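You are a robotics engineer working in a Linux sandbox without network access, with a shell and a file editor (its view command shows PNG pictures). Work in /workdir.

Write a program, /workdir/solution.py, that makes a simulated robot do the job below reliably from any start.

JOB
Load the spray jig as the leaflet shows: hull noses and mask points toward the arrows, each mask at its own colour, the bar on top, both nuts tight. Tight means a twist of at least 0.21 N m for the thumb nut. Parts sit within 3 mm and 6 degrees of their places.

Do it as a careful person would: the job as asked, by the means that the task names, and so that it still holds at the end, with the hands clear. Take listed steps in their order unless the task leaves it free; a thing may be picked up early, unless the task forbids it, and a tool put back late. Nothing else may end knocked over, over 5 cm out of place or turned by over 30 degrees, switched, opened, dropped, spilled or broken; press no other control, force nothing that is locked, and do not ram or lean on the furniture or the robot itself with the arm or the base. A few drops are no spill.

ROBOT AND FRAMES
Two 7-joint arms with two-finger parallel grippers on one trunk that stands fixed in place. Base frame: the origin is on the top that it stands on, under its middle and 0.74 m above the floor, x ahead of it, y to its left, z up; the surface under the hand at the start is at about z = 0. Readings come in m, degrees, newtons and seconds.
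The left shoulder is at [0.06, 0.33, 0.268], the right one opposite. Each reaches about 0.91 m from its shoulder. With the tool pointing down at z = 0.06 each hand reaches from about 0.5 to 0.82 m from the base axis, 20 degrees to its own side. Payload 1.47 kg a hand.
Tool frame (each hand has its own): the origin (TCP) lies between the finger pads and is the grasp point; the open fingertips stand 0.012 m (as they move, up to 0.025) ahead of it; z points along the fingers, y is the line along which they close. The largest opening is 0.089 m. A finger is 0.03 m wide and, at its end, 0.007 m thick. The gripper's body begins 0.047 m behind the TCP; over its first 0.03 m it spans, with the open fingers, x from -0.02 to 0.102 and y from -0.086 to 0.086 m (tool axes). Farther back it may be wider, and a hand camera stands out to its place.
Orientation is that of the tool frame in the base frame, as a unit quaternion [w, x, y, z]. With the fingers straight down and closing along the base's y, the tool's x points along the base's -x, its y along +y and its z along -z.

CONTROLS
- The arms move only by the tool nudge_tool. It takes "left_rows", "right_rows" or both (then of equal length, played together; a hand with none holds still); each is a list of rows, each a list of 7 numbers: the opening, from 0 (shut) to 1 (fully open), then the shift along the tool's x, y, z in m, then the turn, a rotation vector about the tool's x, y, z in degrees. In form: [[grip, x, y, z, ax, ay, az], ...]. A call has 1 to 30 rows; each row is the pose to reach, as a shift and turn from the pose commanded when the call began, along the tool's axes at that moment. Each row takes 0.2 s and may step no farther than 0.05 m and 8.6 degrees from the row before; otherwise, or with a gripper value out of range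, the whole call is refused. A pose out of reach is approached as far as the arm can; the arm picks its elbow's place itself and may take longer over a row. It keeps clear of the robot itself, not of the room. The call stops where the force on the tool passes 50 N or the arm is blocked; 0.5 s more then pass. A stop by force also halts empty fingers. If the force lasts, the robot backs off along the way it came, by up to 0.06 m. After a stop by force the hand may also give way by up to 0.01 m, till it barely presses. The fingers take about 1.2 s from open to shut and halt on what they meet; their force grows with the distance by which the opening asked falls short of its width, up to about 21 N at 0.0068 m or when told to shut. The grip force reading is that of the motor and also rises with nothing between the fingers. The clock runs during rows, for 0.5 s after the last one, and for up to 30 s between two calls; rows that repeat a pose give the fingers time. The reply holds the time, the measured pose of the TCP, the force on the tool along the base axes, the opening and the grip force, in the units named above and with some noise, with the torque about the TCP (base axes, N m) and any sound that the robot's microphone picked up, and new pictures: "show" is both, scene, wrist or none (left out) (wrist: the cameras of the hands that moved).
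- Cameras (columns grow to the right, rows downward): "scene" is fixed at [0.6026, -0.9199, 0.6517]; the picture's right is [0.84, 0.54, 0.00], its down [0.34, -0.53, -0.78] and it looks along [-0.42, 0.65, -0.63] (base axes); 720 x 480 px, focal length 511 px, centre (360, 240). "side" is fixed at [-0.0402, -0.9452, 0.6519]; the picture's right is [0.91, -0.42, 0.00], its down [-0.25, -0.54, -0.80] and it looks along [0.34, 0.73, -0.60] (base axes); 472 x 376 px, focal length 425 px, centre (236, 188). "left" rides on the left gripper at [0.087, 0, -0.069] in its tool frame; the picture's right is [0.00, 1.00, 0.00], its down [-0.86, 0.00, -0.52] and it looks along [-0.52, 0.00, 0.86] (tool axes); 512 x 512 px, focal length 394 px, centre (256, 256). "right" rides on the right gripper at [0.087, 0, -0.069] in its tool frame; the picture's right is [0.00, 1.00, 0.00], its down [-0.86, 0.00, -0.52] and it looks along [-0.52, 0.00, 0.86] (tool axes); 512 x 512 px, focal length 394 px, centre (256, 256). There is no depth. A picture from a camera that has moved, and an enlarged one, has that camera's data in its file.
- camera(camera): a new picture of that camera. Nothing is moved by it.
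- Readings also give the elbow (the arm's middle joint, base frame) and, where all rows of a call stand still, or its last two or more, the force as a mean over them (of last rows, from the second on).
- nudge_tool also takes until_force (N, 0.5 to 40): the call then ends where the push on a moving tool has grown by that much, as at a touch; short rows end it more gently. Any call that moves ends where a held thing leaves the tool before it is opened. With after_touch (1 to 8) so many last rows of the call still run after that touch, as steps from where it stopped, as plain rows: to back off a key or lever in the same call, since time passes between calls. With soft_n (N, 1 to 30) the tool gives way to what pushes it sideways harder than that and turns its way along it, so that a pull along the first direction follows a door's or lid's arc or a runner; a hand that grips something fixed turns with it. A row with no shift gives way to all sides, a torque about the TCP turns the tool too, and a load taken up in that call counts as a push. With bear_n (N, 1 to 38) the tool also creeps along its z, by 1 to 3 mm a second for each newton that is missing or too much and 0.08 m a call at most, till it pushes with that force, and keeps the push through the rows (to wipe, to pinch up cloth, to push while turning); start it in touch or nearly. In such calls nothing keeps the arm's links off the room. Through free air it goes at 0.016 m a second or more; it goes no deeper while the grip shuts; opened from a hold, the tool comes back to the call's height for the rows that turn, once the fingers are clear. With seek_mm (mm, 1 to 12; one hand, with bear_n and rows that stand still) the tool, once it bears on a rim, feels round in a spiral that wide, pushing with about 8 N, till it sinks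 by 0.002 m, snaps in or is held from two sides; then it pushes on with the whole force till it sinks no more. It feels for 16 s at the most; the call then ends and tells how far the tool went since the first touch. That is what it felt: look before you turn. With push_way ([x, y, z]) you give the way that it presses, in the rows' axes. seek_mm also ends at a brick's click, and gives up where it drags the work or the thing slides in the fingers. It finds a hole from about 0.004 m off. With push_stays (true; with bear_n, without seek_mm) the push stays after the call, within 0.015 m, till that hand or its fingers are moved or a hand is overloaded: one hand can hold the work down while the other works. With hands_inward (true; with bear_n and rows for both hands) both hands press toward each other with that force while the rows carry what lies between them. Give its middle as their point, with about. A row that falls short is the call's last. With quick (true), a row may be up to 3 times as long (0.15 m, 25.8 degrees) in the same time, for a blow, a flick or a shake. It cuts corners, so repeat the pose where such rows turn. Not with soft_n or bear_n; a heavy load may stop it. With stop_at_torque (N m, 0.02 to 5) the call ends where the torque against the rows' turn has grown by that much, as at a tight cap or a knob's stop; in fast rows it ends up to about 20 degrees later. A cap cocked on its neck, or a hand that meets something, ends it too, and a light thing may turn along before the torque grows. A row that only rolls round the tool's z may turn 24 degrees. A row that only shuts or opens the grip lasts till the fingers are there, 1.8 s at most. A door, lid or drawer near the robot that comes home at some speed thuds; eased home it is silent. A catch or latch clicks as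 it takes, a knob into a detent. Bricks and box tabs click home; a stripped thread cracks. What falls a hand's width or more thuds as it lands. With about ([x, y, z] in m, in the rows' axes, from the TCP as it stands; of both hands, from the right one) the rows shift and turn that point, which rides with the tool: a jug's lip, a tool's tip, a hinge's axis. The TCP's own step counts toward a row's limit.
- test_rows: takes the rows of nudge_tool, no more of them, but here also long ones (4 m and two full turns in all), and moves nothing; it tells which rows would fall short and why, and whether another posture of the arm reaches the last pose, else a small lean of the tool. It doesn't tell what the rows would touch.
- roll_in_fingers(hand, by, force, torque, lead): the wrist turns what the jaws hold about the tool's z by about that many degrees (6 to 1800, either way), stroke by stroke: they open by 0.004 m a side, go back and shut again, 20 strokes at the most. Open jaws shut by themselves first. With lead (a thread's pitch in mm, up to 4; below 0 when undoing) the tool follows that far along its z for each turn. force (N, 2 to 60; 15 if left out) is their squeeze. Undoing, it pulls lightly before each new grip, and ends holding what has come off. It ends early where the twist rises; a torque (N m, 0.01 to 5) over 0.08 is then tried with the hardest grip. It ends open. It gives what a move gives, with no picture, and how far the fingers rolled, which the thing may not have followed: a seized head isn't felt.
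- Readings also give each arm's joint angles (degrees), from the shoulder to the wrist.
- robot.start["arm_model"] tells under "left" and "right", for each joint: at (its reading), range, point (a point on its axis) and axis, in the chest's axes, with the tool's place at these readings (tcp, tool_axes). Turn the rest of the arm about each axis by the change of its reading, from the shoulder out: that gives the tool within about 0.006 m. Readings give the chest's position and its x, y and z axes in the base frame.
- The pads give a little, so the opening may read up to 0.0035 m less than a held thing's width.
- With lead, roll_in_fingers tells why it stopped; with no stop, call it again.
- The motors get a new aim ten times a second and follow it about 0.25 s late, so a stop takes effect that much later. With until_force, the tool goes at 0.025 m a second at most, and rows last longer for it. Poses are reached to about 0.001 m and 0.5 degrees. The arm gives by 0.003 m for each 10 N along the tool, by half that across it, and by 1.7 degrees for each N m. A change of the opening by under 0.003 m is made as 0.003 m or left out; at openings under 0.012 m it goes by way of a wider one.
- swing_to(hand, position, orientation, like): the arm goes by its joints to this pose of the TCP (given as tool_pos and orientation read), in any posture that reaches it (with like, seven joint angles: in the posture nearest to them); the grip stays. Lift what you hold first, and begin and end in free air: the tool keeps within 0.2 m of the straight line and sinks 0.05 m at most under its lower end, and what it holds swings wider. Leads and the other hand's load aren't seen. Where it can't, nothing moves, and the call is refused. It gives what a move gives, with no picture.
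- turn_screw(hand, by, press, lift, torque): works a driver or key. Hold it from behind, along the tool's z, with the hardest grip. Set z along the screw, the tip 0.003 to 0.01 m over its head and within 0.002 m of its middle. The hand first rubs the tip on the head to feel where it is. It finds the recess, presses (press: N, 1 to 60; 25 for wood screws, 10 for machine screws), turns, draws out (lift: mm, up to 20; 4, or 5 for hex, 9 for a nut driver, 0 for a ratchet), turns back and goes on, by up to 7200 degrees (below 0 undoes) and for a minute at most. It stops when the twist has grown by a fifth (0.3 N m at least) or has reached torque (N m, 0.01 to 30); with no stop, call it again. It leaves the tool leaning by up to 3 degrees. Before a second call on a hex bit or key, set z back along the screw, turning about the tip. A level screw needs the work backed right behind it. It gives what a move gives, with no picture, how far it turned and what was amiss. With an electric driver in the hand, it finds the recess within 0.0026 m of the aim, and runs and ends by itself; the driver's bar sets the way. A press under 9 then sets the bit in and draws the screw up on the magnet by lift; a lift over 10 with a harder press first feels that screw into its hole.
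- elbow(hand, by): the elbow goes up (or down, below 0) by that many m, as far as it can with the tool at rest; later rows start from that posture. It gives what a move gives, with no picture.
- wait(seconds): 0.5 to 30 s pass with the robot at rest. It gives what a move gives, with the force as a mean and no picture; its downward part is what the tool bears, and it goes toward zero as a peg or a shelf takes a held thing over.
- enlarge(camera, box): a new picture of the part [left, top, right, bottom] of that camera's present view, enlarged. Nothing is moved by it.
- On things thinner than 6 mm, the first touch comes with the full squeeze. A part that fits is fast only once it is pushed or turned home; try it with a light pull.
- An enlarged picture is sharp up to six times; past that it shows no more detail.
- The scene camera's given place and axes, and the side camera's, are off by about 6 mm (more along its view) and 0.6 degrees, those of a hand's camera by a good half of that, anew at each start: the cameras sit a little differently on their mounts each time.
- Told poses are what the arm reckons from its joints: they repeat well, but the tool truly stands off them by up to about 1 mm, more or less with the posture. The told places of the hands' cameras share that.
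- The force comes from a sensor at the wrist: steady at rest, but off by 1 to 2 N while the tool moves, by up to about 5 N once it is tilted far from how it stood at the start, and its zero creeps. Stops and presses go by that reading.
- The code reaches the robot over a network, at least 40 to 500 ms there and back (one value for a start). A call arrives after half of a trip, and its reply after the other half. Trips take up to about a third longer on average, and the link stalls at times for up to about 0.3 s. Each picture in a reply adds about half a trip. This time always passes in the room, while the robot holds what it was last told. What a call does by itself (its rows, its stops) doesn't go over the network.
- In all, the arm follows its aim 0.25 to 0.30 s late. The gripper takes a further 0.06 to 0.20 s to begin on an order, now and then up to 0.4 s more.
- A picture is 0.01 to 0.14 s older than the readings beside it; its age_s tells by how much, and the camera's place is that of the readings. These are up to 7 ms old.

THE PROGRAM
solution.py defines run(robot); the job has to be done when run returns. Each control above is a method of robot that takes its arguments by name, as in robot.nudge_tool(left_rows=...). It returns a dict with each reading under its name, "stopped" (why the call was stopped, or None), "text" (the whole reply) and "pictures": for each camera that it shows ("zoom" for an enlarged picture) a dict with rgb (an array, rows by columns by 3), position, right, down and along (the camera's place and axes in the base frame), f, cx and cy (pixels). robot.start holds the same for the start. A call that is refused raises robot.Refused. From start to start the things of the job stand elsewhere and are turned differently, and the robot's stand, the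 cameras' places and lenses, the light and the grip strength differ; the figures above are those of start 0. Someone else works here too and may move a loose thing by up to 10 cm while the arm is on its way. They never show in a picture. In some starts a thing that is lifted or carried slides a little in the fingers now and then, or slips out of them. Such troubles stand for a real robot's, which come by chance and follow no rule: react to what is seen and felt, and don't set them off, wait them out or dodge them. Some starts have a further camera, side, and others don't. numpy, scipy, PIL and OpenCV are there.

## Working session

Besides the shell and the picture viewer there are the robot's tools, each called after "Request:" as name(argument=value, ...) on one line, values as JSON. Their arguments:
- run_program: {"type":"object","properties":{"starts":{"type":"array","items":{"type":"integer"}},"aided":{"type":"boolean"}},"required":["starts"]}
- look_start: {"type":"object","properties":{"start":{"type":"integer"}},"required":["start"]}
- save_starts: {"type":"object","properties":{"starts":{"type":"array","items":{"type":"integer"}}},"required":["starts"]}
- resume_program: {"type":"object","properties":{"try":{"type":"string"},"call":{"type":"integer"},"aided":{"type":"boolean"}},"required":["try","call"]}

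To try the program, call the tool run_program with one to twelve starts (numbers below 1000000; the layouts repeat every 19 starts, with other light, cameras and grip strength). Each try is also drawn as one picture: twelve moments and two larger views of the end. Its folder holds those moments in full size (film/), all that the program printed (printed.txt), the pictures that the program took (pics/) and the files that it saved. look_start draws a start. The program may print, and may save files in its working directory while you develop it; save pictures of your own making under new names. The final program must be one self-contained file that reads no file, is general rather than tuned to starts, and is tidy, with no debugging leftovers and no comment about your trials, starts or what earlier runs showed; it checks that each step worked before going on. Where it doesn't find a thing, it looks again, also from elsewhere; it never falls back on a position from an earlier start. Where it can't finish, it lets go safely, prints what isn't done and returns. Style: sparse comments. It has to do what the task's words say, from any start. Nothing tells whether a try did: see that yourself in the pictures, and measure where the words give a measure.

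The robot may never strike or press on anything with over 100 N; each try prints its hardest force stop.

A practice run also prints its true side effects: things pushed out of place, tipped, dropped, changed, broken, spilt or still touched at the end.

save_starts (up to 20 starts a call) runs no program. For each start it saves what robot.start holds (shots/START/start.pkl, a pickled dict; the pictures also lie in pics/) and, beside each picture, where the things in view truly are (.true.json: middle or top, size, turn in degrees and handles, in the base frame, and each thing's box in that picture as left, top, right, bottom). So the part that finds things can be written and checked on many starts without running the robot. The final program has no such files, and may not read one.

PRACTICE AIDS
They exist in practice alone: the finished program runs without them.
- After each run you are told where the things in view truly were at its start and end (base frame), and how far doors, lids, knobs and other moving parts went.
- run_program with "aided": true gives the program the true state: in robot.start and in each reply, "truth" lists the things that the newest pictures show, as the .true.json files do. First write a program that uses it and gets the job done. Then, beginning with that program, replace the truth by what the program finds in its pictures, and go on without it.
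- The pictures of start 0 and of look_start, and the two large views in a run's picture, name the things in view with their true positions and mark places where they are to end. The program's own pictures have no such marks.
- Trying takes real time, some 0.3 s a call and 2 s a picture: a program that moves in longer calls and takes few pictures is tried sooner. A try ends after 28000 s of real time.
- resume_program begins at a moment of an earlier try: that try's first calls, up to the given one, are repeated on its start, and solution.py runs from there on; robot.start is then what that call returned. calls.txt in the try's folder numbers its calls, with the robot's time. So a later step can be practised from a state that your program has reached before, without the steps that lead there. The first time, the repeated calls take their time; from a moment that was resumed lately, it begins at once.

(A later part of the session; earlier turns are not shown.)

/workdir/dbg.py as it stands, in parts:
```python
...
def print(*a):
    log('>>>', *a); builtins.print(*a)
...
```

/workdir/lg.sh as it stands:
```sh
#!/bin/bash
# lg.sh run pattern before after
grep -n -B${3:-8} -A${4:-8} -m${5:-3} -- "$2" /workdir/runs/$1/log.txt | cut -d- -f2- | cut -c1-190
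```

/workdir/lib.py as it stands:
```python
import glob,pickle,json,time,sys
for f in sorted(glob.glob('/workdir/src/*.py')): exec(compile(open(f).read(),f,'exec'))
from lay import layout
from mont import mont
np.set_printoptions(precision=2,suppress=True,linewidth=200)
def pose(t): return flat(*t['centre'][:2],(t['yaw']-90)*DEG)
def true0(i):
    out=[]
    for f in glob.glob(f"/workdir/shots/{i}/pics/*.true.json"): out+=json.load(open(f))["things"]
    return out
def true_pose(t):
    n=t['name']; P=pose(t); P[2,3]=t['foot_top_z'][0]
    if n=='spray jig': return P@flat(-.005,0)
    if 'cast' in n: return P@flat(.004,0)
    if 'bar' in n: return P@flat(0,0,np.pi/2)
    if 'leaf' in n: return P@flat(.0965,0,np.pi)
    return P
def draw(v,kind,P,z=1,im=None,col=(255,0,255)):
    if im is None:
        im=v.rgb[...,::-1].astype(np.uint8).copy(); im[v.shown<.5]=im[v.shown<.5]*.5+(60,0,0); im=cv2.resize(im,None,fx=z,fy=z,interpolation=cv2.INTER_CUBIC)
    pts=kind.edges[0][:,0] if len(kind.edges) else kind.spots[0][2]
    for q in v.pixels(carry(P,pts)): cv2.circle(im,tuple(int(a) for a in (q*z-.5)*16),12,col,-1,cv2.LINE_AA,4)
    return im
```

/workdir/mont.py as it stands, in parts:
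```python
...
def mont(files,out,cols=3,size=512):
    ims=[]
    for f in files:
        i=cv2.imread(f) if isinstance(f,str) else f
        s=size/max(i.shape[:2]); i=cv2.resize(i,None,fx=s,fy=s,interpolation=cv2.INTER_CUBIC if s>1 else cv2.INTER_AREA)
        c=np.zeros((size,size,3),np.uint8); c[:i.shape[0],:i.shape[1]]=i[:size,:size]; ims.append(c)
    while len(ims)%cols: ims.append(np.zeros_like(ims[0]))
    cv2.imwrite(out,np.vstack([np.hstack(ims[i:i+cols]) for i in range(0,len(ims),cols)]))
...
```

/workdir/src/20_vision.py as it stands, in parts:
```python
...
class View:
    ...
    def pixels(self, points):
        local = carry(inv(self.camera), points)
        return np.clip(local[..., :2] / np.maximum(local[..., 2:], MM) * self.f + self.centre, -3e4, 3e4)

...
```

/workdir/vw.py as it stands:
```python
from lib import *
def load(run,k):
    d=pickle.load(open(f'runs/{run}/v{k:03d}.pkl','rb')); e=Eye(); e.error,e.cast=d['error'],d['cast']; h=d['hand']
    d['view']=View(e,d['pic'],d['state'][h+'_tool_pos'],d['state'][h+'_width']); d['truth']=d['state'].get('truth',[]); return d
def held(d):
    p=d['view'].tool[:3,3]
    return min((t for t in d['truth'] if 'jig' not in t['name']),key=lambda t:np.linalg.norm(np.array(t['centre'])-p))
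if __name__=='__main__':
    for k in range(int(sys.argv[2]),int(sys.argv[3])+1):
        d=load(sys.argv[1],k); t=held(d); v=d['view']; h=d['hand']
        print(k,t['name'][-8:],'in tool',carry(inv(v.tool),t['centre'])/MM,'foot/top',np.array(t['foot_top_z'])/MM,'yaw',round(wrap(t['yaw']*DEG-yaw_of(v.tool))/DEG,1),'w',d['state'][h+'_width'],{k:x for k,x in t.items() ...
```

Request:
run_program(starts=[68,69,70,71,72,73,74,75,57,58,60,61], aided=true)

```text
start 68: the program ran to its end; ended at 911 s after 366 calls; force stops 0; side effects: none; picture: runs/024_start68/film.png
truly, at the start (base frame, m): spray jig middle [0.284, 0.174, 0.041], turned -94.0 degrees; plain sand casting middle [0.46, 0.541, 0.011], turned -121.0 degrees; green spray mask middle [0.309, -0.286, 0.015], turned -132.0 degrees; plain sand casting middle [0.312, 0.435, 0.011], turned -121.0 degrees; brown spray mask middle [0.286, -0.056, 0.015], turned -80.0 degrees; plain sand casting middle [0.172, 0.441, 0.011], turned -53.0 degrees; white spray mask middle [0.352, -0.156, 0.015], turned 71.0 degrees; clamp bar middle [0.487, 0.159, 0.006], turned -91.0 degrees; thumb nut middle [0.435, 0.441, 0.008], turned -55.0 degrees; thumb nut middle [0.424, -0.031, 0.008], turned -123.0 degrees; green paint jar middle [0.656, -0.14, 0.036], turned -102.0 degrees; spray jig leaflet middle [0.622, 0.187, 0.133], turned -90.0 degrees; brown paint jar middle [0.668, -0.215, 0.036], turned -88.0 degrees; white paint jar middle [0.656, -0.29, 0.036], turned -74.0 degrees
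truly, at the end (base frame, m): spray jig middle [0.284, 0.174, 0.041], turned -94.0 degrees; plain sand casting middle [0.287, 0.084, 0.025], turned -94.0 degrees; green spray mask middle [0.296, 0.263, 0.042], turned -94.0 degrees; plain sand casting middle [0.293, 0.173, 0.025], turned -94.0 degrees; brown spray mask middle [0.289, 0.174, 0.042], turned -94.0 degrees; plain sand casting middle [0.3, 0.263, 0.025], turned -94.0 degrees; white spray mask middle [0.284, 0.084, 0.042], turned -94.0 degrees; clamp bar middle [0.289, 0.174, 0.063], turned -94.0 degrees; thumb nut middle [0.279, 0.026, 0.076], turned -162.0 degrees; thumb nut middle [0.298, 0.321, 0.076], turned -142.0 degrees
load: the green mask has been moved
The jig is loaded and both nuts are tight.

start 69: the program ran to its end; ended at 949 s after 441 calls; force stops 0; side effects: none; picture: runs/024_start69/film.png
truly, at the start (base frame, m): spray jig middle [0.312, 0.18, 0.041], turned -90.0 degrees; plain sand casting middle [0.219, 0.428, 0.011], turned -11.0 degrees; green spray mask middle [0.459, -0.307, 0.015], turned 130.0 degrees; plain sand casting middle [0.483, 0.531, 0.011], turned -51.0 degrees; brown spray mask middle [0.255, -0.051, 0.015], turned 87.0 degrees; plain sand casting middle [0.336, 0.555, 0.011], turned -90.0 degrees; white spray mask middle [0.365, -0.169, 0.015], turned 91.0 degrees; clamp bar middle [0.441, 0.18, 0.006], turned -90.0 degrees; thumb nut middle [0.336, 0.441, 0.008], turned -161.0 degrees; thumb nut middle [0.575, -0.058, 0.008], turned -115.0 degrees; spray jig leaflet middle [0.591, 0.211, 0.133], turned -83.0 degrees; green paint jar middle [0.656, -0.14, 0.036], turned -102.0 degrees; brown paint jar middle [0.668, -0.215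, 0.036], turned -88.0 degrees; white paint jar middle [0.656, -0.29, 0.036], turned -74.0 degrees
truly, at the end (base frame, m): spray jig middle [0.312, 0.18, 0.041], turned -90.0 degrees; plain sand casting middle [0.32, 0.271, 0.025], turned -90.0 degrees; green spray mask middle [0.317, 0.271, 0.042], turned -90.0 degrees; plain sand casting middle [0.321, 0.09, 0.025], turned -90.0 degrees; brown spray mask middle [0.317, 0.18, 0.042], turned -90.0 degrees; plain sand casting middle [0.321, 0.18, 0.025], turned -90.0 degrees; white spray mask middle [0.317, 0.09, 0.042], turned -90.0 degrees; clamp bar middle [0.316, 0.181, 0.063], turned -90.0 degrees; thumb nut middle [0.317, 0.328, 0.076], turned -175.0 degrees; thumb nut middle [0.317, 0.032, 0.076], turned -128.0 degrees
the bar stopped 7 mm above its place
the bar stopped 3 mm above its place
the bar stopped 26 mm above its place
the bar stopped 11 mm above its place
the bar stopped 25 mm above its place
the bar stopped 25 mm above its place
load: the bar doesn't go in
The jig is loaded and both nuts are tight.

start 70: the program ran to its end; ended at 947 s after 383 calls; force stops 0; side effects: none; picture: runs/024_start70/film.png
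truly, at the start (base frame, m): spray jig middle [0.235, 0.068, 0.041], turned -99.0 degrees; plain sand casting middle [0.296, 0.321, 0.011], turned -87.0 degrees; green spray mask middle [0.293, -0.367, 0.015], turned 48.0 degrees; plain sand casting middle [0.299, 0.422, 0.011], turned 84.0 degrees; brown spray mask middle [0.351, -0.161, 0.015], turned -88.0 degrees; plain sand casting middle [0.374, 0.52, 0.011], turned -56.0 degrees; white spray mask middle [0.202, -0.235, 0.015], turned 91.0 degrees; clamp bar middle [0.396, 0.16, 0.006], turned 91.0 degrees; thumb nut middle [0.397, 0.374, 0.008], turned 47.0 degrees; thumb nut middle [0.395, -0.232, 0.008], turned -53.0 degrees; spray jig leaflet middle [0.59, 0.097, 0.133], turned -99.0 degrees; green paint jar middle [0.656, -0.24, 0.036], turned -102.0 degrees; brown paint jar middle [0.668, -0.315, 0.036], turned -88.0 degrees; white paint jar middle [0.656, -0.39, 0.036], turned -74.0 degrees
truly, at the end (base frame, m): spray jig middle [0.235, 0.068, 0.041], turned -99.0 degrees; plain sand casting middle [0.244, 0.067, 0.025], turned -99.0 degrees; green spray mask middle [0.254, 0.156, 0.042], turned -99.0 degrees; plain sand casting middle [0.258, 0.155, 0.025], turned -99.0 degrees; brown spray mask middle [0.24, 0.067, 0.042], turned -99.0 degrees; plain sand casting middle [0.23, -0.022, 0.025], turned -99.0 degrees; white spray mask middle [0.226, -0.021, 0.042], turned -99.0 degrees; clamp bar middle [0.24, 0.068, 0.063], turned 81.0 degrees; thumb nut middle [0.263, 0.214, 0.076], turned 25.0 degrees; thumb nut middle [0.217, -0.079, 0.076], turned 15.0 degrees
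The jig is loaded and both nuts are tight.

start 71: the program ran to its end; ended at 904 s after 372 calls; force stops 0; side effects: none; picture: runs/024_start71/film.png
truly, at the start (base frame, m): spray jig middle [0.262, 0.18, 0.041], turned -90.0 degrees; plain sand casting middle [0.435, 0.578, 0.011], turned -156.0 degrees; green spray mask middle [0.416, -0.302, 0.015], turned -21.0 degrees; plain sand casting middle [0.077, 0.473, 0.011], turned 52.0 degrees; brown spray mask middle [0.162, -0.049, 0.015], turned -91.0 degrees; plain sand casting middle [0.276, 0.505, 0.011], turned 144.0 degrees; white spray mask middle [0.381, -0.165, 0.015], turned 62.0 degrees; clamp bar middle [0.372, 0.159, 0.006], turned -91.0 degrees; thumb nut middle [0.387, 0.42, 0.008], turned 145.0 degrees; thumb nut middle [0.437, -0.071, 0.008], turned 110.0 degrees; spray jig leaflet middle [0.545, 0.195, 0.133], turned -90.0 degrees; green paint jar middle [0.606, -0.14, 0.036], turned -102.0 degrees; brown paint jar middle [0.618, -0.215, 0.036], turned -88.0 degrees; white paint jar middle [0.606, -0.29, 0.036], turned -74.0 degrees
truly, at the end (base frame, m): spray jig middle [0.262, 0.178, 0.041], turned -90.0 degrees; plain sand casting middle [0.27, 0.269, 0.025], turned -90.0 degrees; green spray mask middle [0.267, 0.269, 0.042], turned -90.0 degrees; plain sand casting middle [0.271, 0.178, 0.025], turned -90.0 degrees; brown spray mask middle [0.267, 0.178, 0.042], turned -90.0 degrees; plain sand casting middle [0.271, 0.089, 0.025], turned -90.0 degrees; white spray mask middle [0.267, 0.089, 0.042], turned -90.0 degrees; clamp bar middle [0.266, 0.179, 0.063], turned -90.0 degrees; thumb nut middle [0.267, 0.03, 0.076], turned 42.0 degrees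; thumb nut middle [0.266, 0.326, 0.076], turned 95.0 degrees
The jig is loaded and both nuts are tight.

start 72: the program ran to its end; ended at 992 s after 384 calls; force stops 0; side effects: none; picture: runs/024_start72/film.png
truly, at the start (base frame, m): spray jig middle [0.262, 0.13, 0.041], turned -90.0 degrees; plain sand casting middle [0.207, 0.358, 0.011], turned 102.0 degrees; green spray mask middle [0.251, -0.334, 0.015], turned 144.0 degrees; plain sand casting middle [0.259, 0.457, 0.011], turned -61.0 degrees; brown spray mask middle [0.439, -0.177, 0.015], turned -13.0 degrees; plain sand casting middle [0.213, 0.589, 0.011], turned 61.0 degrees; white spray mask middle [0.077, -0.195, 0.015], turned 109.0 degrees; clamp bar middle [0.392, 0.136, 0.006], turned -84.0 degrees; thumb nut middle [0.364, 0.383, 0.008], turned 68.0 degrees; thumb nut middle [0.412, -0.074, 0.008], turned -103.0 degrees; spray jig leaflet middle [0.55, 0.214, 0.133], turned -86.0 degrees; green paint jar middle [0.606, -0.19, 0.036], turned -102.0 degrees; brown paint jar middle [0.618, -0.265, 0.036], turned -88.0 degrees; white paint jar middle [0.606, -0.34, 0.036], turned -74.0 degrees
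truly, at the end (base frame, m): spray jig middle [0.262, 0.13, 0.041], turned -90.0 degrees; plain sand casting middle [0.271, 0.131, 0.025], turned -90.0 degrees; green spray mask middle [0.268, 0.221, 0.042], turned -90.0 degrees; plain sand casting middle [0.272, 0.221, 0.025], turned -90.0 degrees; brown spray mask middle [0.268, 0.131, 0.042], turned -90.0 degrees; plain sand casting middle [0.271, 0.041, 0.025], turned -90.0 degrees; white spray mask middle [0.267, 0.04, 0.042], turned -90.0 degrees; clamp bar middle [0.268, 0.13, 0.063], turned -90.0 degrees; thumb nut middle [0.267, -0.018, 0.076], turned -34.0 degrees; thumb nut middle [0.267, 0.278, 0.076], turned -116.0 degrees
load: the hull isn't where it was
The jig is loaded and both nuts are tight.

start 73: the program ran to its end; ended at 942 s after 394 calls; force stops 0; side effects: none; picture: runs/024_start73/film.png
truly, at the start (base frame, m): spray jig middle [0.312, 0.18, 0.041], turned -90.0 degrees; plain sand casting middle [0.186, 0.42, 0.011], turned -68.0 degrees; green spray mask middle [0.439, -0.244, 0.015], turned -91.0 degrees; plain sand casting middle [0.526, 0.504, 0.011], turned 179.0 degrees; brown spray mask middle [0.187, -0.054, 0.015], turned 95.0 degrees; plain sand casting middle [0.321, 0.527, 0.011], turned 4.0 degrees; white spray mask middle [0.209, -0.15, 0.015], turned 90.0 degrees; clamp bar middle [0.438, 0.171, 0.006], turned -95.0 degrees; thumb nut middle [0.382, 0.404, 0.008], turned -167.0 degrees; thumb nut middle [0.403, -0.179, 0.008], turned -5.0 degrees; spray jig leaflet middle [0.613, 0.181, 0.133], turned -90.0 degrees; green paint jar middle [0.656, -0.14, 0.036], turned -102.0 degrees
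truly, at the end (base frame, m): spray jig middle [0.311, 0.18, 0.041], turned -90.0 degrees; plain sand casting middle [0.321, 0.27, 0.025], turned -90.0 degrees; green spray mask middle [0.318, 0.271, 0.042], turned -90.0 degrees; plain sand casting middle [0.321, 0.09, 0.025], turned -90.0 degrees; brown spray mask middle [0.317, 0.18, 0.042], turned -90.0 degrees; plain sand casting middle [0.321, 0.18, 0.025], turned -90.0 degrees; white spray mask middle [0.317, 0.09, 0.042], turned -90.0 degrees; clamp bar middle [0.317, 0.18, 0.063], turned -90.0 degrees; thumb nut middle [0.316, 0.328, 0.076], turned 179.0 degrees; thumb nut middle [0.317, 0.032, 0.076], turned -17.0 degrees
The jig is loaded and both nuts are tight.

start 74: the program ran to its end; ended at 1319 s after 592 calls; force stops 0; side effects: none; picture: runs/024_start74/film.png
truly, at the start (base frame, m): spray jig middle [0.262, 0.18, 0.041], turned -90.0 degrees; plain sand casting middle [0.47, 0.471, 0.011], turned 110.0 degrees; green spray mask middle [0.28, -0.273, 0.015], turned -1.0 degrees; plain sand casting middle [0.139, 0.536, 0.011], turned -25.0 degrees; brown spray mask middle [0.331, -0.047, 0.015], turned -84.0 degrees; plain sand casting middle [0.215, 0.698, 0.011], turned -132.0 degrees; white spray mask middle [0.241, -0.126, 0.015], turned 91.0 degrees; clamp bar middle [0.403, 0.202, 0.006], turned -87.0 degrees; thumb nut middle [0.26, 0.396, 0.008], turned 109.0 degrees; thumb nut middle [0.442, -0.133, 0.008], turned 169.0 degrees; green paint jar middle [0.606, -0.14, 0.036], turned -102.0 degrees; spray jig leaflet middle [0.549, 0.18, 0.133], turned -86.0 degrees; brown paint jar middle [0.618, -0.215, 0.036], turned -88.0 degrees; white paint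 jar middle [0.606, -0.29, 0.036], turned -74.0 degrees
truly, at the end (base frame, m): 
load: stopped in row 5 (left hand): the held thing left the tool; the commanded pose is now the measured one
load: stopped in row 1 (left hand): the held thing left the tool; the commanded pose is now the measured one
load: the hull lies otherwise than planned for
load: the hull lies otherwise than planned for
load: stopped in row 5 (left hand): the held thing left the tool; the commanded pose is now the measured one
load: stopped in row 6 (left hand): the held thing left the tool; the commanded pose is now the measured one
load: stopped in row 6 (left hand): the held thing left the tool; the commanded pose is now the measured one
load: the green mask has been moved
load: stopped in row 5 (left hand): the held thing left the tool; the commanded pose is now the measured one
load: the nut has been moved
load: the nut has been moved
load: the nut has been moved
load: the nut has been moved
load: the nut has been moved
load: the nut has been moved
load: the nut lies otherwise than planned for
load: the nut lies otherwise than planned for
load: the nut has been moved
load: the nut has been moved
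load: the nut has been moved
Giving up: load failed 12 times
Not done: nut not in place

start 75: the program ran to its end; ended at 935 s after 383 calls; force stops 0; side effects: none; picture: runs/024_start75/film.png
truly, at the start (base frame, m): spray jig middle [0.312, 0.13, 0.041], turned -90.0 degrees; plain sand casting middle [0.388, 0.364, 0.011], turned 86.0 degrees; green spray mask middle [0.301, -0.368, 0.015], turned -12.0 degrees; plain sand casting middle [0.159, 0.405, 0.011], turned -81.0 degrees; brown spray mask middle [0.339, -0.123, 0.015], turned -103.0 degrees; plain sand casting middle [0.331, 0.557, 0.011], turned -31.0 degrees; white spray mask middle [0.502, -0.235, 0.015], turned -104.0 degrees; clamp bar middle [0.437, 0.05, 0.006], turned -89.0 degrees; thumb nut middle [0.423, 0.451, 0.008], turned -122.0 degrees; thumb nut middle [0.506, -0.119, 0.008], turned 172.0 degrees; spray jig leaflet middle [0.615, 0.13, 0.133], turned -90.0 degrees; green paint jar middle [0.656, -0.19, 0.036], turned -102.0 degrees; brown paint jar middle [0.668, -0.265, 0.036], turned -88.0 degrees; white paint jar middle [0.656, -0.34, 0.036], turned -74.0 degrees
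truly, at the end (base frame, m): spray jig middle [0.312, 0.13, 0.041], turned -90.0 degrees; plain sand casting middle [0.321, 0.041, 0.025], turned -90.0 degrees; green spray mask middle [0.317, 0.22, 0.042], turned -90.0 degrees; plain sand casting middle [0.321, 0.13, 0.025], turned -90.0 degrees; brown spray mask middle [0.317, 0.13, 0.042], turned -90.0 degrees; plain sand casting middle [0.322, 0.22, 0.025], turned -90.0 degrees; white spray mask middle [0.317, 0.041, 0.042], turned -90.0 degrees; clamp bar middle [0.317, 0.131, 0.063], turned -90.0 degrees; thumb nut middle [0.317, 0.278, 0.076], turned -135.0 degrees; thumb nut middle [0.317, -0.018, 0.076], turned -113.0 degrees
load: the hull has shifted in the fingers
The jig is loaded and both nuts are tight.

start 57: the program ran to its end; ended at 999 s after 450 calls; force stops 0; side effects: none; picture: runs/024_start57/film.png
truly, at the start (base frame, m): spray jig middle [0.312, -0.12, 0.041], turned -90.0 degrees; plain sand casting middle [0.11, 0.092, 0.011], turned 95.0 degrees; green spray mask middle [0.187, -0.541, 0.015], turned -60.0 degrees; plain sand casting middle [0.364, 0.204, 0.011], turned -166.0 degrees; brown spray mask middle [0.252, -0.363, 0.015], turned -63.0 degrees; plain sand casting middle [0.17, 0.232, 0.011], turned -178.0 degrees; white spray mask middle [0.41, -0.533, 0.015], turned 1.0 degrees; clamp bar middle [0.448, -0.052, 0.006], turned -83.0 degrees; thumb nut middle [0.542, 0.167, 0.008], turned -79.0 degrees; thumb nut middle [0.389, -0.419, 0.008], turned 30.0 degrees; spray jig leaflet middle [0.607, -0.121, 0.133], turned -86.0 degrees; white paint jar middle [0.656, -0.59, 0.036], turned -74.0 degrees; brown paint jar middle [0.668,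 -0.515, 0.036], turned -88.0 degrees; green paint jar middle [0.656, -0.44, 0.036], turned -102.0 degrees
truly, at the end (base frame, m): spray jig middle [0.312, -0.12, 0.041], turned -90.0 degrees; plain sand casting middle [0.321, -0.12, 0.025], turned -90.0 degrees; green spray mask middle [0.317, -0.03, 0.042], turned -90.0 degrees; plain sand casting middle [0.321, -0.21, 0.025], turned -90.0 degrees; brown spray mask middle [0.317, -0.12, 0.042], turned -90.0 degrees; plain sand casting middle [0.322, -0.03, 0.025], turned -90.0 degrees; white spray mask middle [0.317, -0.21, 0.042], turned -90.0 degrees; clamp bar middle [0.318, -0.121, 0.063], turned -90.0 degrees; thumb nut middle [0.317, -0.268, 0.076], turned -180.0 degrees; thumb nut middle [0.317, 0.028, 0.076], turned 112.0 degrees
load: stopped in row 6 (right hand): the held thing left the tool; the commanded pose is now the measured one
load: stopped in row 5 (right hand): the held thing left the tool; the commanded pose is now the measured one
load: stopped in row 5 (right hand): the held thing left the tool; the commanded pose is now the measured one
The jig is loaded and both nuts are tight.

start 58: the program ran to its end; ended at 997 s after 373 calls; force stops 0; side effects: none; picture: runs/024_start58/film.png
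truly, at the start (base frame, m): spray jig middle [0.312, 0.08, 0.041], turned -90.0 degrees; plain sand casting middle [0.514, 0.414, 0.011], turned 90.0 degrees; green spray mask middle [0.242, -0.318, 0.015], turned -30.0 degrees; plain sand casting middle [0.241, 0.362, 0.011], turned -49.0 degrees; brown spray mask middle [0.257, -0.179, 0.015], turned 2.0 degrees; plain sand casting middle [0.423, 0.557, 0.011], turned 86.0 degrees; white spray mask middle [0.352, -0.253, 0.015], turned 12.0 degrees; clamp bar middle [0.446, 0.08, 0.006], turned -92.0 degrees; thumb nut middle [0.379, 0.348, 0.008], turned -71.0 degrees; thumb nut middle [0.373, -0.143, 0.008], turned 57.0 degrees; spray jig leaflet middle [0.615, 0.08, 0.133], turned -90.0 degrees; green paint jar middle [0.656, -0.24, 0.036], turned -102.0 degrees; brown paint jar middle [0.668, -0.315, 0.036], turned -88.0 degrees; white paint jar middle [0.656, -0.39, 0.036], turned -74.0 degrees
truly, at the end (base frame, m): spray jig middle [0.312, 0.08, 0.041], turned -90.0 degrees; plain sand casting middle [0.321, -0.01, 0.025], turned -90.0 degrees; green spray mask middle [0.317, 0.169, 0.042], turned -90.0 degrees; plain sand casting middle [0.32, 0.17, 0.025], turned -90.0 degrees; brown spray mask middle [0.318, 0.08, 0.042], turned -90.0 degrees; plain sand casting middle [0.322, 0.08, 0.025], turned -90.0 degrees; white spray mask middle [0.317, -0.011, 0.042], turned -90.0 degrees; clamp bar middle [0.317, 0.081, 0.063], turned -90.0 degrees; thumb nut middle [0.317, 0.228, 0.076], turned -85.0 degrees; thumb nut middle [0.317, -0.068, 0.076], turned 50.0 degrees
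load: the nut has been moved
The jig is loaded and both nuts are tight.

start 60: the program ran to its end; ended at 1034 s after 452 calls; force stops 0; side effects: none; picture: runs/024_start60/film.png
truly, at the start (base frame, m): spray jig middle [0.262, 0.13, 0.041], turned -90.0 degrees; plain sand casting middle [0.261, 0.406, 0.011], turned -144.0 degrees; green spray mask middle [0.406, -0.322, 0.015], turned 51.0 degrees; brown spray mask middle [0.196, -0.11, 0.015], turned -82.0 degrees; plain sand casting middle [0.396, 0.508, 0.011], turned -14.0 degrees; white spray mask middle [0.308, -0.2, 0.015], turned 91.0 degrees; clamp bar middle [0.391, 0.13, 0.006], turned -90.0 degrees; thumb nut middle [0.385, 0.417, 0.008], turned 173.0 degrees; thumb nut middle [0.413, -0.083, 0.008], turned -18.0 degrees; spray jig leaflet middle [0.524, 0.189, 0.133], turned -88.0 degrees; green paint jar middle [0.606, -0.19, 0.036], turned -102.0 degrees; brown paint jar middle [0.618, -0.265, 0.036], turned -88.0 degrees; white paint jar middle [0.606, -0.34, 0.036], turned -74.0 degrees
truly, at the end (base frame, m): spray jig middle [0.262, 0.13, 0.041], turned -90.0 degrees; plain sand casting middle [0.271, 0.221, 0.025], turned -90.0 degrees; green spray mask middle [0.267, 0.221, 0.042], turned -90.0 degrees; plain sand casting middle [0.272, 0.131, 0.025], turned -90.0 degrees; brown spray mask middle [0.267, 0.131, 0.042], turned -90.0 degrees; plain sand casting middle [0.271, 0.04, 0.025], turned -90.0 degrees; white spray mask middle [0.268, 0.041, 0.042], turned -90.0 degrees; clamp bar middle [0.267, 0.131, 0.063], turned -90.0 degrees; thumb nut middle [0.267, -0.018, 0.076], turned 69.0 degrees; thumb nut middle [0.267, 0.278, 0.076], turned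 -32.0 degrees
load: stopped in row 2 (left hand): the held thing left the tool; the commanded pose is now the measured one
load: the hull lies otherwise than planned for
load: the hull lies otherwise than planned for
load: the hull lies otherwise than planned for
load: stopped in row 4 (right hand): the held thing left the tool; the commanded pose is now the measured one
load: the hull lies otherwise than planned for
load: the green mask has been moved
The jig is loaded and both nuts are tight.

start 61: the program ran to its end; ended at 979 s after 370 calls; force stops 0; side effects: none; picture: runs/024_start61/film.png
truly, at the start (base frame, m): spray jig middle [0.312, 0.18, 0.041], turned -90.0 degrees; plain sand casting middle [0.302, 0.429, 0.011], turned -79.0 degrees; green spray mask middle [0.176, -0.251, 0.015], turned 41.0 degrees; plain sand casting middle [0.306, 0.515, 0.011], turned -103.0 degrees; brown spray mask middle [0.192, -0.056, 0.015], turned -82.0 degrees; plain sand casting middle [0.261, 0.667, 0.011], turned 10.0 degrees; white spray mask middle [0.331, -0.154, 0.015], turned 92.0 degrees; clamp bar middle [0.44, 0.129, 0.006], turned -92.0 degrees; thumb nut middle [0.447, 0.397, 0.008], turned -105.0 degrees; thumb nut middle [0.29, -0.051, 0.008], turned -164.0 degrees; spray jig leaflet middle [0.594, 0.166, 0.133], turned -88.0 degrees; green paint jar middle [0.656, -0.14, 0.036], turned -102.0 degrees; brown paint jar middle [0.668, -0.215, 0.036], turned -88.0 degrees; white paint jar middle [0.656, -0.29, 0.036], turned -74.0 degrees
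truly, at the end (base frame, m): spray jig middle [0.311, 0.18, 0.041], turned -90.0 degrees; plain sand casting middle [0.32, 0.18, 0.025], turned -90.0 degrees; green spray mask middle [0.316, 0.269, 0.042], turned -90.0 degrees; plain sand casting middle [0.32, 0.269, 0.025], turned -90.0 degrees; brown spray mask middle [0.317, 0.18, 0.042], turned -90.0 degrees; plain sand casting middle [0.32, 0.09, 0.025], turned -91.0 degrees; white spray mask middle [0.316, 0.09, 0.042], turned -90.0 degrees; clamp bar middle [0.316, 0.18, 0.063], turned -90.0 degrees; thumb nut middle [0.317, 0.328, 0.076], turned -120.0 degrees; thumb nut middle [0.316, 0.032, 0.076], turned -178.0 degrees
The jig is loaded and both nuts are tight.
```

```bash
cd /workdir; grep -n "" runs/024_start74/log.txt | grep -A42 -m1 "plan nut" | cut -c1-170; grep -n -B3 -A3 "nut has been\|nut lies" runs/024_start74/log.txt | grep see_loose | cut -c1-170 | tail -20
```

```text
194:#411 t=784 plan nut 
195:   #411 plan -> left 6.8 grip [ 0.   0.  27.1] yaw -60 goal 2 (0.9s)
196:#411 t=784 take nut 
197:      v102 see_loose nut 0.97/1 moved [-1.3 -1.8  0. ] [-0.  0. -0.] err [0.2 0.2 0. ] [ -0.   0. -19.]
198:   #422 feel -> -0.5 mm (0.0s)
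199:      v104 see_held nut 0.98/1 moved [ 0.2  0.  -0. ] [-0.1  0.   0. ] err [-0.3  0.7 -0.8] [  0.1   0.2 -19. ]
200:#426 t=811 convey left nut 
201:#427 t=813 insert left nut 
202:      v105 see_held nut 1.00/1 moved [ 0. -0.  0.] [-0.  0.  0.] err [ 0.2 -0.  -0.2] [  0.2  -0.3 -18.5]
203:      v105 see_jig jig 0.79/1 moved [ 0.3  0.6 -0.1] [ 0.   0.  -0.2] err [0.5 1.  0.1] [ 0.  0. -0.]
204:      v105 see_stud jig 0.88/1 moved [-1.  -0.4 -0. ] [0. 0. 0.] err [-0.4  0.6  0.1] [ 0.  0. -0.]
205:      v106 see_held nut 0.96/1 moved [ 0. -0.  0.] [-0. -0. -0.] err [ 0.3  0.6 -0.3] [  0.1  -0.1 -19. ]
206:   #436 t=826 nudge_tool: stopped in row 7 (left hand): touch
207:   #436 feel -> 8.9 mm (0.0s)
208:   #437 t=828 nudge_tool: the left tool went since the first touch: [-0.0007, 0.0003, -0.0052] | stopped in row 3 (left hand): it sank and bears again, or is held fro
209:   #437 seek -> 5.4 mm (0.0s)
210:      v107 see_jig jig 0.83/1 moved [ 1.5 -0.   0. ] [0.  0.  0.1] err [1.1 0.6 0.1] [0. 0. 0.]
211:      v107 check_seat nut 1.00/2 moved [-0.9  1.  -0.5] [-0.2 -0.1  0.1] err [-0.3  0.5 -0.4] [ -0.3  -0.1 -18. ]
212:#440 t=832 tighten nut {'attempt': 0}
213:      v108 see_jig jig 1.00/1 moved [ 0.1 -0.  -0. ] [ 0.  0. -0.] err [1.2 0.6 0.1] [0. 0. 0.]
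214:      v108 see_nut nut 1.00/2 moved [-0.  -0.5  0.5] [ 0.2  0.1 -0. ] err [-0.5  0.   0.1] [  0.   0. -18.]
215:   #444 feel -> 0.0 mm (0.0s)
216:   #449 t=886 roll_in_fingers: fingers rolled: 540.0 | strokes: 5
217:   #449 roll -> left [ 24. -55. -31. 177. -30.  57. -68.] right [  0. -25.  -0.  75.   0. 100.   0.] (0.0s)
218:   #452 t=930 roll_in_fingers: fingers rolled: 540.0 | strokes: 5
219:   #452 roll -> left [ 17. -51. -23. 177. -22.  53. -74.] right [  0. -25.  -0.  75.   0. 100.   0.] (0.0s)
220:   #459 t=979 roll_in_fingers: fingers rolled: 540.0 | strokes: 5
221:   #459 roll -> left [ 15. -50. -20. 177. -19.  52. -76.] right [  0. -25.  -0.  75.   0. 100.   0.] (0.0s)
222:   #462 t=1023 roll_in_fingers: fingers rolled: 540.0 | strokes: 5
223:   #462 roll -> left [ 14. -49. -18. 178. -18.  51. -77.] right [  0. -25.  -0.  75.   0. 100.   0.] (0.0s)
224:   #468 t=1042 roll_in_fingers: fingers rolled: 1.0 | strokes: 2 | stopped: the twist at the wrist rose to the torque asked for
225:   #468 roll -> left [ 16. -50. -21. 177. -20.  52. -86.] right [  0. -25.  -0.  75.   0. 100.   0.] (0.0s)
226:      v109 see_jig jig 1.00/1 moved [ 0.8 -0.  -0. ] [0. 0. 0.] err [1.2 0.1 0.1] [0.  0.  0.1]
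227:      v109 see_nut nut 1.00/2 moved [ 0.   0.3 -7.5] [0. 0. 0.] err [-0.4  0.2 -0.4] [ 0.   0.  -4.9]
228:#471 t=1046 load  {'attempt': 0}
229:#471 t=1046 plan nut 
230:   #471 plan -> left 4.1 grip [ 0.   0.  27.1] yaw -120 goal 2 (1.5s)
231:#471 t=1046 take nut 
232:      v110 see_loose nut 0.99/1 moved [2.1 0.3 0. ] [-0.  0. -0.] err [ 0.3 -0.   0. ] [ -0.   0. -79.]
233:   #482 feel -> -0.4 mm (0.0s)
234:   #485 t=1069 nudge_tool: stopped in row 5 (left hand): the held thing left the tool; the commanded pose is now the measured one
235:>>> load: stopped in row 5 (left hand): the held thing left the tool; the commanded pose is now the measured one
236:#485 t=1069 put_down left nut 
242-      v116 see_loose nut 0.71/19 moved [ 2.8 -0.5  0.2] [-0.5 -0.3  0. ] err [-0.1 52.7  0.2] [ -0.6   0.1 -79. ]
243-      v117 see_loose nut 0.72/19 moved [ 0.4 -0.6  0. ] [-0.4  0.2 -0. ] err [-0.6 52.2  0.3] [ -0.8   0.5 -79. ]
249-      v118 see_loose nut 0.71/19 moved [1.1 2.4 0.3] [-0.5 -0.7  0. ] err [ 2.  51.6  0.6] [ -1.7   0.3 -79. ]
250-      v119 see_loose nut 0.76/19 moved [ 0.6  0.5 -0.1] [ 0.6 -0.1 -0. ] err [ 2.6 51.1  0.4] [ -1.2  -0.2 -79. ]
257-      v124 see_loose nut 0.72/19 moved [4.2 1.4 0.4] [ 0.5 -1.1 -0. ] err [ 2.1 51.6  0.4] [ -0.3  -1.2 -79. ]
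258-      v125 see_loose nut 0.69/19 moved [ 1.2 -0.  -0.1] [0.2 0.4 0. ] err [ 2.3 50.4  0.3] [  0.1  -1.  -79. ]
264-      v126 see_loose nut 0.71/19 moved [-2.3 -2.1  0.1] [-0.5 -0.6  0. ] err [-0.2 52.2  0.4] [ -0.8  -1.2 -79. ]
265-      v127 see_loose nut 0.71/19 moved [ 0.3 -1.5 -0.1] [-0.8  0.8 -0. ] err [-1.6 51.6  0.3] [ -0.9   0.  -79. ]
274-      v128 see_loose nut 0.74/19 moved [-3.   1.5  0.1] [-0.8  0.4 -0. ] err [-0.7 54.9  0.4] [ -1.3   1.  -79. ]
275-      v129 see_loose nut 0.76/19 moved [-0.6 -0.7 -0.1] [0.8 0.6 0. ] err [-1.6 55.4  0.3] [ -0.2   0.9 -79. ]
284-      v130 see_loose nut 0.69/19 moved [2.9 5.4 0.1] [ 1.8 -0.8 -0. ] err [ 4.2 53.6  0.3] [  0.8  -0.9 -79. ]
285-      v131 see_loose nut 0.69/19 moved [ 0.9  0.5 -0.1] [-0.   0.3 -0. ] err [ 5.  52.8  0.3] [  1.   -0.7 -79. ]
295-      v136 see_loose nut 0.78/19 moved [-12.7   2.   25.7] [1.8 5.1 0.1] err [-0.5 68.4 25.7] [  5.    3.  -78.9]
301-      v137 see_loose nut 0.72/19 moved [ 18.2  -1.4 -23.9] [-2.1 -5.5  0.1] err [ 1.9 52.5  0.2] [ -0.6  -0.1 -78.8]
310-      v138 see_loose nut 0.75/19 moved [-0.8  2.3 -0. ] [ 0.4 -0.1 -0. ] err [ 4.1 53.8  0.1] [ -0.3  -0.4 -78.8]
311-      v139 see_loose nut 0.72/19 moved [0.5 1.1 0.2] [1.  0.1 0. ] err [ 5.3 53.5  0.4] [  0.5  -1.  -78.8]
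320-      v140 see_loose nut 0.74/19 moved [-4.2 -3.   0.3] [0.4 1.2 0. ] err [ 1.5 57.   0.6] [  1.7  -0.2 -78.8]
321-      v141 see_loose nut 0.76/19 moved [-0.6 -0.4 -0.1] [ 0.  -0.3 -0. ] err [ 1.  57.6  0.5] [  1.5  -0.5 -78.8]
331-      v146 see_loose nut 0.74/19 moved [0.3 3.5 0.2] [ 0.5 -0.4 -0. ] err [ 3.4 55.9  0.2] [  0.1  -0.6 -79. ]
332-      v147 see_loose nut 0.68/19 moved [-0.5  1.   0.2] [0.7 0.8 0. ] err [ 4.3 56.6  0.4] [  1.3  -0.4 -79. ]
```

View /workdir/runs/024_start74/film.png

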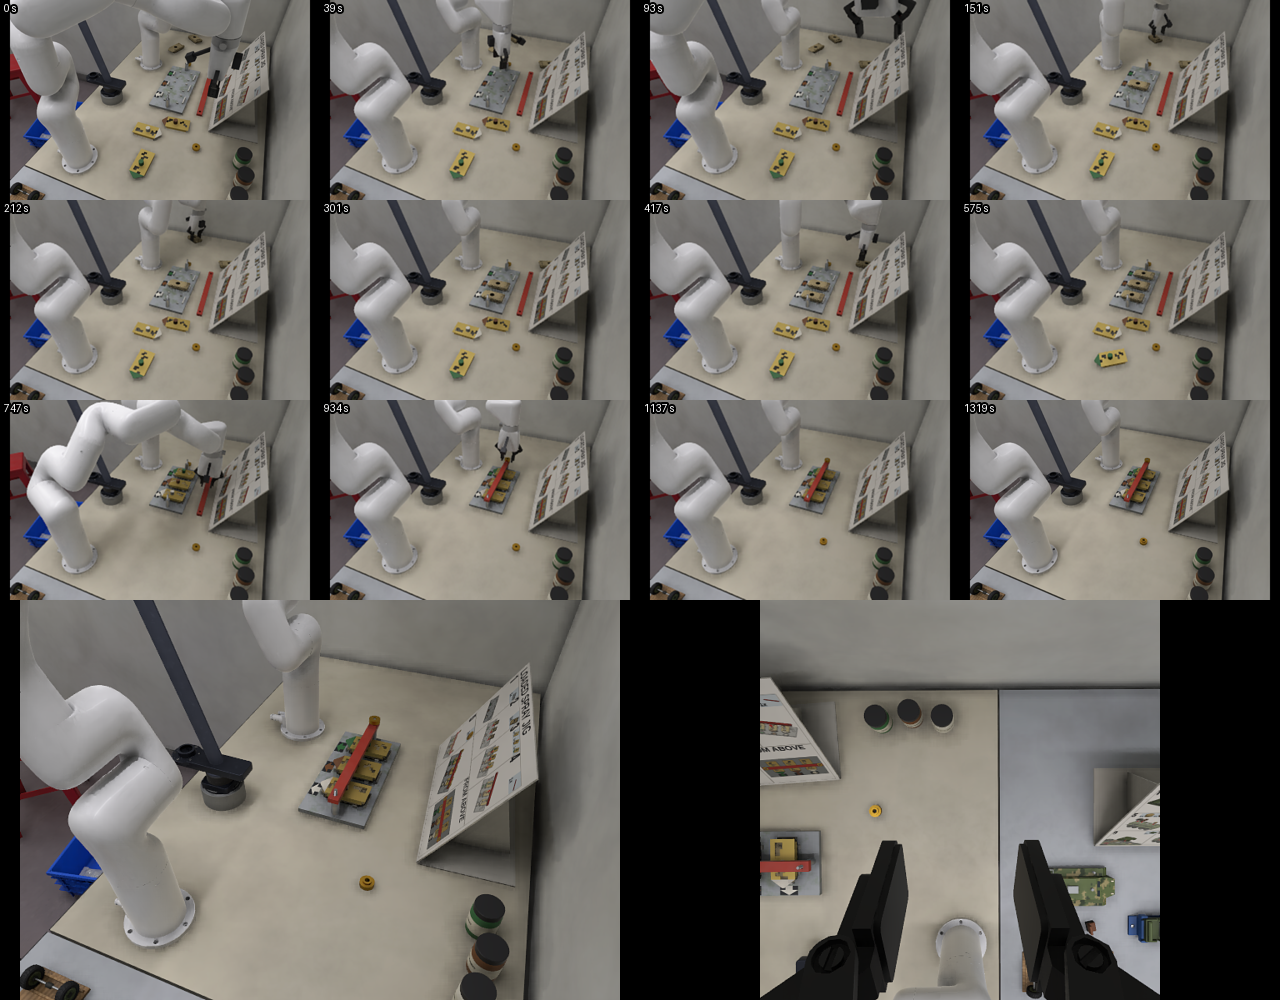

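```bash
cd /workdir && python3 - <<'EOF'
from vw import *
ims=[]
for k in (110,116,117,136):
    d=load('024_start74',k); v=d['view']; t=[t for t in d['truth'] if 'nut' in t['name']]; print(k,t,d['state'][d['hand']+'_tool_pos'])
    P=[p[1] for p in d['parts'] if p[0]=='nut' and p[3] is None][0]
    c=v.pixels(P[:3,3]).astype(int); x,y=np.clip(c-60,0,392); ims.append(v.rgb[y:y+120,x:x+120,::-1].astype(np.uint8))
mont(ims,'v/a.png',4,380)
EOF
```

```text
110 [{'name': 'thumb nut', 'centre': [0.267, 0.328, 0.076], 'size': [0.03, 0.03, 0.015], 'yaw': 95.0, 'tilt': 0, 'foot_top_z': [0.069, 0.084]}, {'name': 'thumb nut', 'centre': [0.442, -0.133, 0.008], 'size': [0.03, 0.03, 0.015], 'yaw': 169.0, 'tilt': 0, 'foot_top_z': [0.0, 0.015]}] [0.4403, -0.1326, 0.1322]
116 [] [0.3876, -0.1226, 0.132]
117 [] [0.3888, -0.1223, 0.0674]
136 [] [0.3873, -0.1225, 0.1321]
```

View /workdir/v/a.png

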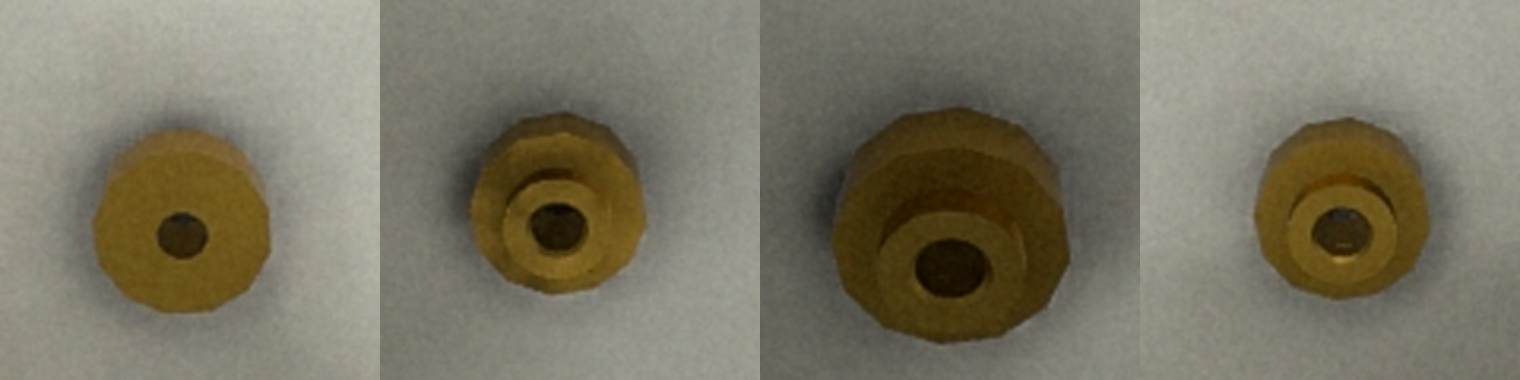

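```bash
cd /workdir && for r in runs/018_* runs/022_* runs/024_*; do grep -A3 "left the tool" $r/log.txt | grep put_down | sed "s|^|$r |"; done; ./lg.sh 024_start60 "hull lies" 4 0 4; ./lg.sh 024_start74 "hull lies" 4 0 4
```

```text
runs/018_start38 #83 t=145 put_down right hull 
runs/018_start40 #168 t=286 put_down right green mask 
runs/018_start41 #172 t=263 put_down left brown mask 
runs/022_start59 #219 t=427 put_down right green mask 
runs/024_start57 #54 t=103 put_down right hull 
runs/024_start57 #225 t=364 put_down right white mask 
runs/024_start57 #249 t=401 put_down right white mask 
runs/024_start60 #90 t=163 put_down left hull 
runs/024_start60 #135 t=256 put_down right hull 
runs/024_start74 #78 t=160 put_down left hull 
runs/024_start74 #116 t=234 put_down left hull 
runs/024_start74 #188 t=382 put_down left hull 
runs/024_start74 #238 t=477 put_down left green mask 
runs/024_start74 #263 t=527 put_down left green mask 
runs/024_start74 #485 t=1069 put_down left nut 
#99 t=176 plan hull 
   #99 plan -> right 14.7 grip [-14.   0.  41.] yaw 0 goal 0 (0.3s)
#99 t=176 take hull 
      v030 see_loose hull 0.93/4 moved [-1.1 -0.2 14.7] [-0.1  0.7 -1.6] err [-0.1 -0.3  0.7] [-0.1  0.7  0.5]
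41:>>> load: the hull lies otherwise than planned for
-
#103 t=191 plan hull 
   #103 plan -> right 5.1 grip [-14.    0.   31.8] yaw 180 goal 0 (0.5s)
#103 t=191 take hull 
      v031 see_loose hull 0.89/19 moved [ 1.5  0.3 -0.7] [ 0.7 -5.5 -0.5] err [1.4 0.  0. ] [ 0.6 -4.8 -0. ]
47:>>> load: the hull lies otherwise than planned for
-
#116 t=218 plan hull 
   #116 plan -> right 14.5 grip [-14.   0.  41.] yaw 0 goal 0 (0.4s)
#116 t=218 take hull 
      v036 see_loose hull 0.93/4 moved [-1.4 -0.3 14.6] [-0.5  0.5  0.9] err [-0.4 -0.2  0.6] [-0.5  0.5  0.4]
54:>>> load: the hull lies otherwise than planned for
-
#146 t=275 plan hull 
   #146 plan -> left 15.7 grip [-14.   0.  41.] yaw 0 goal 0 (0.2s)
#146 t=275 take hull 
      v045 see_loose hull 0.91/4 moved [-0.6 -1.1 14.4] [ 0.1  1.1 -2.3] err [-0.5 -0.1  0.4] [ 0.1  1.1 -0.2]
75:>>> load: the hull lies otherwise than planned for
#127 t=253 plan hull 
   #127 plan -> right 14.8 grip [-14.   0.  41.] yaw 0 goal 1 (0.3s)
#127 t=253 take hull 
      v036 see_loose hull 0.87/19 moved [-0.4 -0.8 18.6] [ 3.5 -4.1  0.8] err [3.6 1.4 4.6] [ 3.5 -4.1  1.3]
51:>>> load: the hull lies otherwise than planned for
-
#141 t=291 plan hull 
   #141 plan -> right 15.2 grip [-14.   0.  41.] yaw 0 goal 1 (0.2s)
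#141 t=291 take hull 
      v041 see_loose hull 0.94/5 moved [-2.9 -3.  14.7] [-1.1  0.7  2.9] err [ 1.  -0.7  0.7] [-1.1  0.7  0.7]
58:>>> load: the hull lies otherwise than planned for
```

```bash
cd /workdir && grep -A62 -m1 "plan bar" runs/024_start69/log.txt | cut -c1-150 | grep -v nudge_tool; ./lg.sh 024_start75 "shifted" 8 4 1
```

```text
#205 t=315 plan bar 
   #205 plan -> left 3.0 grip [ 0.   0.  26.5] yaw 180 goal 0 (0.4s)
#205 t=315 take bar 
      v051 see_loose bar 0.92/1 moved [-0.5  2.   0.5] [-0.   0.2 -0.7] err [ 1.5 -0.   0.5] [   0.3    0.  -179.9]
   #218 feel -> -0.1 mm (0.0s)
      v053 see_held bar 0.90/1 moved [-0.  -0.1 -1.6] [0.  0.3 0.2] err [ 2.6  0.5 -1.7] [   0.7    0.1 -179.7]
#222 t=338 convey left bar 
#223 t=340 insert left bar 
      v054 see_held bar 0.91/1 moved [-0.  0. -0.] [ 0.   0.1 -0. ] err [2.1 0.8 0.2] [  0.3  -0.1 179.9]
      v054 see_jig jig 0.74/1 moved [-0.  -0.  -0.1] [0.  0.  0.1] err [-0.2 -0.  -0.5] [0.  0.  0.1]
      v055 see_held bar 0.92/1 moved [-0. -0.  0.] [-0.  0. -0.] err [1.6 0.  0.6] [  -0.3    0.2 -179.6]
   #233 feel -> 11.1 mm (0.0s)
>>> the bar stopped 7 mm above its place
      v056 see_held bar 0.89/1 moved [ 0.1 -0.  -0. ] [-0.  -0.8  0. ] err [ 1.  -0.1  3.2] [  -1.2   -0.5 -179.6]
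      v056 see_jig jig 0.80/1 moved [ 0.1 -0.3  0.2] [0. 0. 0.] err [-0.1 -0.3 -0.3] [0.  0.  0.1]
      v057 see_held bar 0.91/1 moved [ 0.  0. -0.] [-0. -0.  0.] err [1.2 0.2 0.5] [  -0.2    0.1 -179.6]
   #244 feel -> 7.2 mm (0.0s)
>>> the bar stopped 3 mm above its place
      v058 see_held bar 0.89/1 moved [ 0.1  0.  -0.1] [-0.  -0.6  0. ] err [1.6 0.6 1.8] [  -0.9   -0.4 -179.9]
      v058 see_jig jig 0.76/1 moved [-0.1 -0.1 -0.2] [ 0.  0. -0.] err [-0.2 -0.4 -0.5] [0.  0.  0.1]
      v059 see_held bar 0.91/1 moved [0. 0. 0.] [-0. -0. -0.] err [1.3 0.1 0.2] [   0.1    0.1 -179.9]
   #254 feel -> 29.7 mm (0.0s)
>>> the bar stopped 26 mm above its place
      v060 see_held bar 0.89/1 moved [-0. -0.  0.] [ 0.   0.2 -0. ] err [1.2 0.9 1. ] [  -0.3   -0.5 -180. ]
      v060 see_jig jig 0.78/1 moved [-0.2  0.  -0.1] [ 0.  0. -0.] err [-0.4 -0.3 -0.6] [0.  0.  0.1]
      v061 see_held bar 0.91/1 moved [-0.  0.  0.] [ 0.  0. -0.] err [1.3 0.6 1.2] [  -0.3   -0.5 -180. ]
   #262 feel -> 15.2 mm (0.0s)
>>> the bar stopped 11 mm above its place
      v062 see_held bar 0.90/12 moved [-0.1 -0.  -0. ] [0.  0.5 0. ] err [ 2.1  0.7 -1. ] [   0.8   -0.  -179.9]
      v062 see_jig jig 0.78/1 moved [0.3 0.1 0. ] [0. 0. 0.] err [-0.1 -0.3 -0.6] [0.  0.  0.2]
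      v063 see_held bar 0.93/1 moved [-0. -0. -0.] [ 0.  0. -0.] err [1.7 0.8 1. ] [  -0.    -0.6 -179.8]
   #273 feel -> 29.3 mm (0.0s)
>>> the bar stopped 25 mm above its place
      v064 see_held bar 0.91/1 moved [-0.1  0.   0.1] [ 0.   0.3 -0. ] err [1.6 0.7 0.2] [   0.2   -0.1 -179.7]
      v064 see_jig jig 0.74/1 moved [-0.2  0.   0. ] [ 0.  0. -0.] err [-0.2 -0.2 -0.6] [0.  0.  0.1]
      v065 see_held bar 0.92/1 moved [ 0. -0.  0.] [-0. -0.  0.] err [1.5 0.6 0.2] [   0.2   -0.  -179.7]
   #284 feel -> 29.4 mm (0.0s)
>>> the bar stopped 25 mm above its place
>>> load: the bar doesn't go in
#285 t=413 put_down left bar 
#286 t=414 convey left bar 
   #289 feel -> 3.9 mm (0.0s)
#291 t=424 load  {'attempt': 1}
#291 t=424 plan bar 
   #291 plan -> right 3.4 grip [ 0.   0.  26.5] yaw 180 goal 0 (0.4s)
#291 t=424 take bar 
      v066 see_loose bar 0.98/1 moved [ 0.6 -0.5  0.2] [-0.   0.1 -0.3] err [0.9 0.4 0.7] [ -0.4  -0.  179.8]
   #301 feel -> -1.0 mm (0.0s)
      v068 see_held bar 0.88/12 moved [-0.   0.1 -2. ] [-0.   0.3 -0.2] err [ 1.   0.6 -0.9] [ -1.    0.4 179.9]
#305 t=446 convey right bar 
#306 t=449 insert right bar 
      v069 see_held bar 0.87/12 moved [-0.  -0.   0.2] [0.  0.1 0. ] err [ 0.5  0.4 -0.8] [   0.3   -0.2 -179.8]
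      v069 see_jig jig 0.76/1 moved [ 0.1 -0.1  0.4] [ 0.   0.  -0.3] err [-0.1 -0.3 -0.2] [ 0.   0.  -0.2]
      v070 see_held bar 0.86/12 moved [-0. -0. -0.] [-0.  0.  0.] err [ 1.3 -0.4 -0.2] [  0.2   0.  179.7]
   #316 feel -> 3.4 mm (0.0s)
#24 t=44 calibrate right {'attempt': 0}
#39 t=71 load  {'attempt': 0}
#39 t=71 plan hull 
   #39 plan -> left 11.5 grip [-14.    0.   34.8] yaw 180 goal 0 (1.7s)
#39 t=71 take hull 
      v015 see_loose hull 0.87/3 moved [2.7 2.2 0.1] [ 0.  -0.   3.7] err [-0.3  0.9  0.1] [ 0.  -0.  -0.5]
   #51 feel -> -0.4 mm (0.0s)
      v017 see_held hull 0.44/24 moved [0. 0. 0.] [0. 0. 0.] err [ 2.6  1.2 21.6] [-0.1  0.   0.8]
11:>>> load: the hull has shifted in the fingers
#56 t=112 put_down left hull 
   #58 t=117 nudge_tool: stopped in row 14 (left hand): touch
   #58 feel -> 20.9 mm (0.0s)
#60 t=120 load  {'attempt': 1}
```

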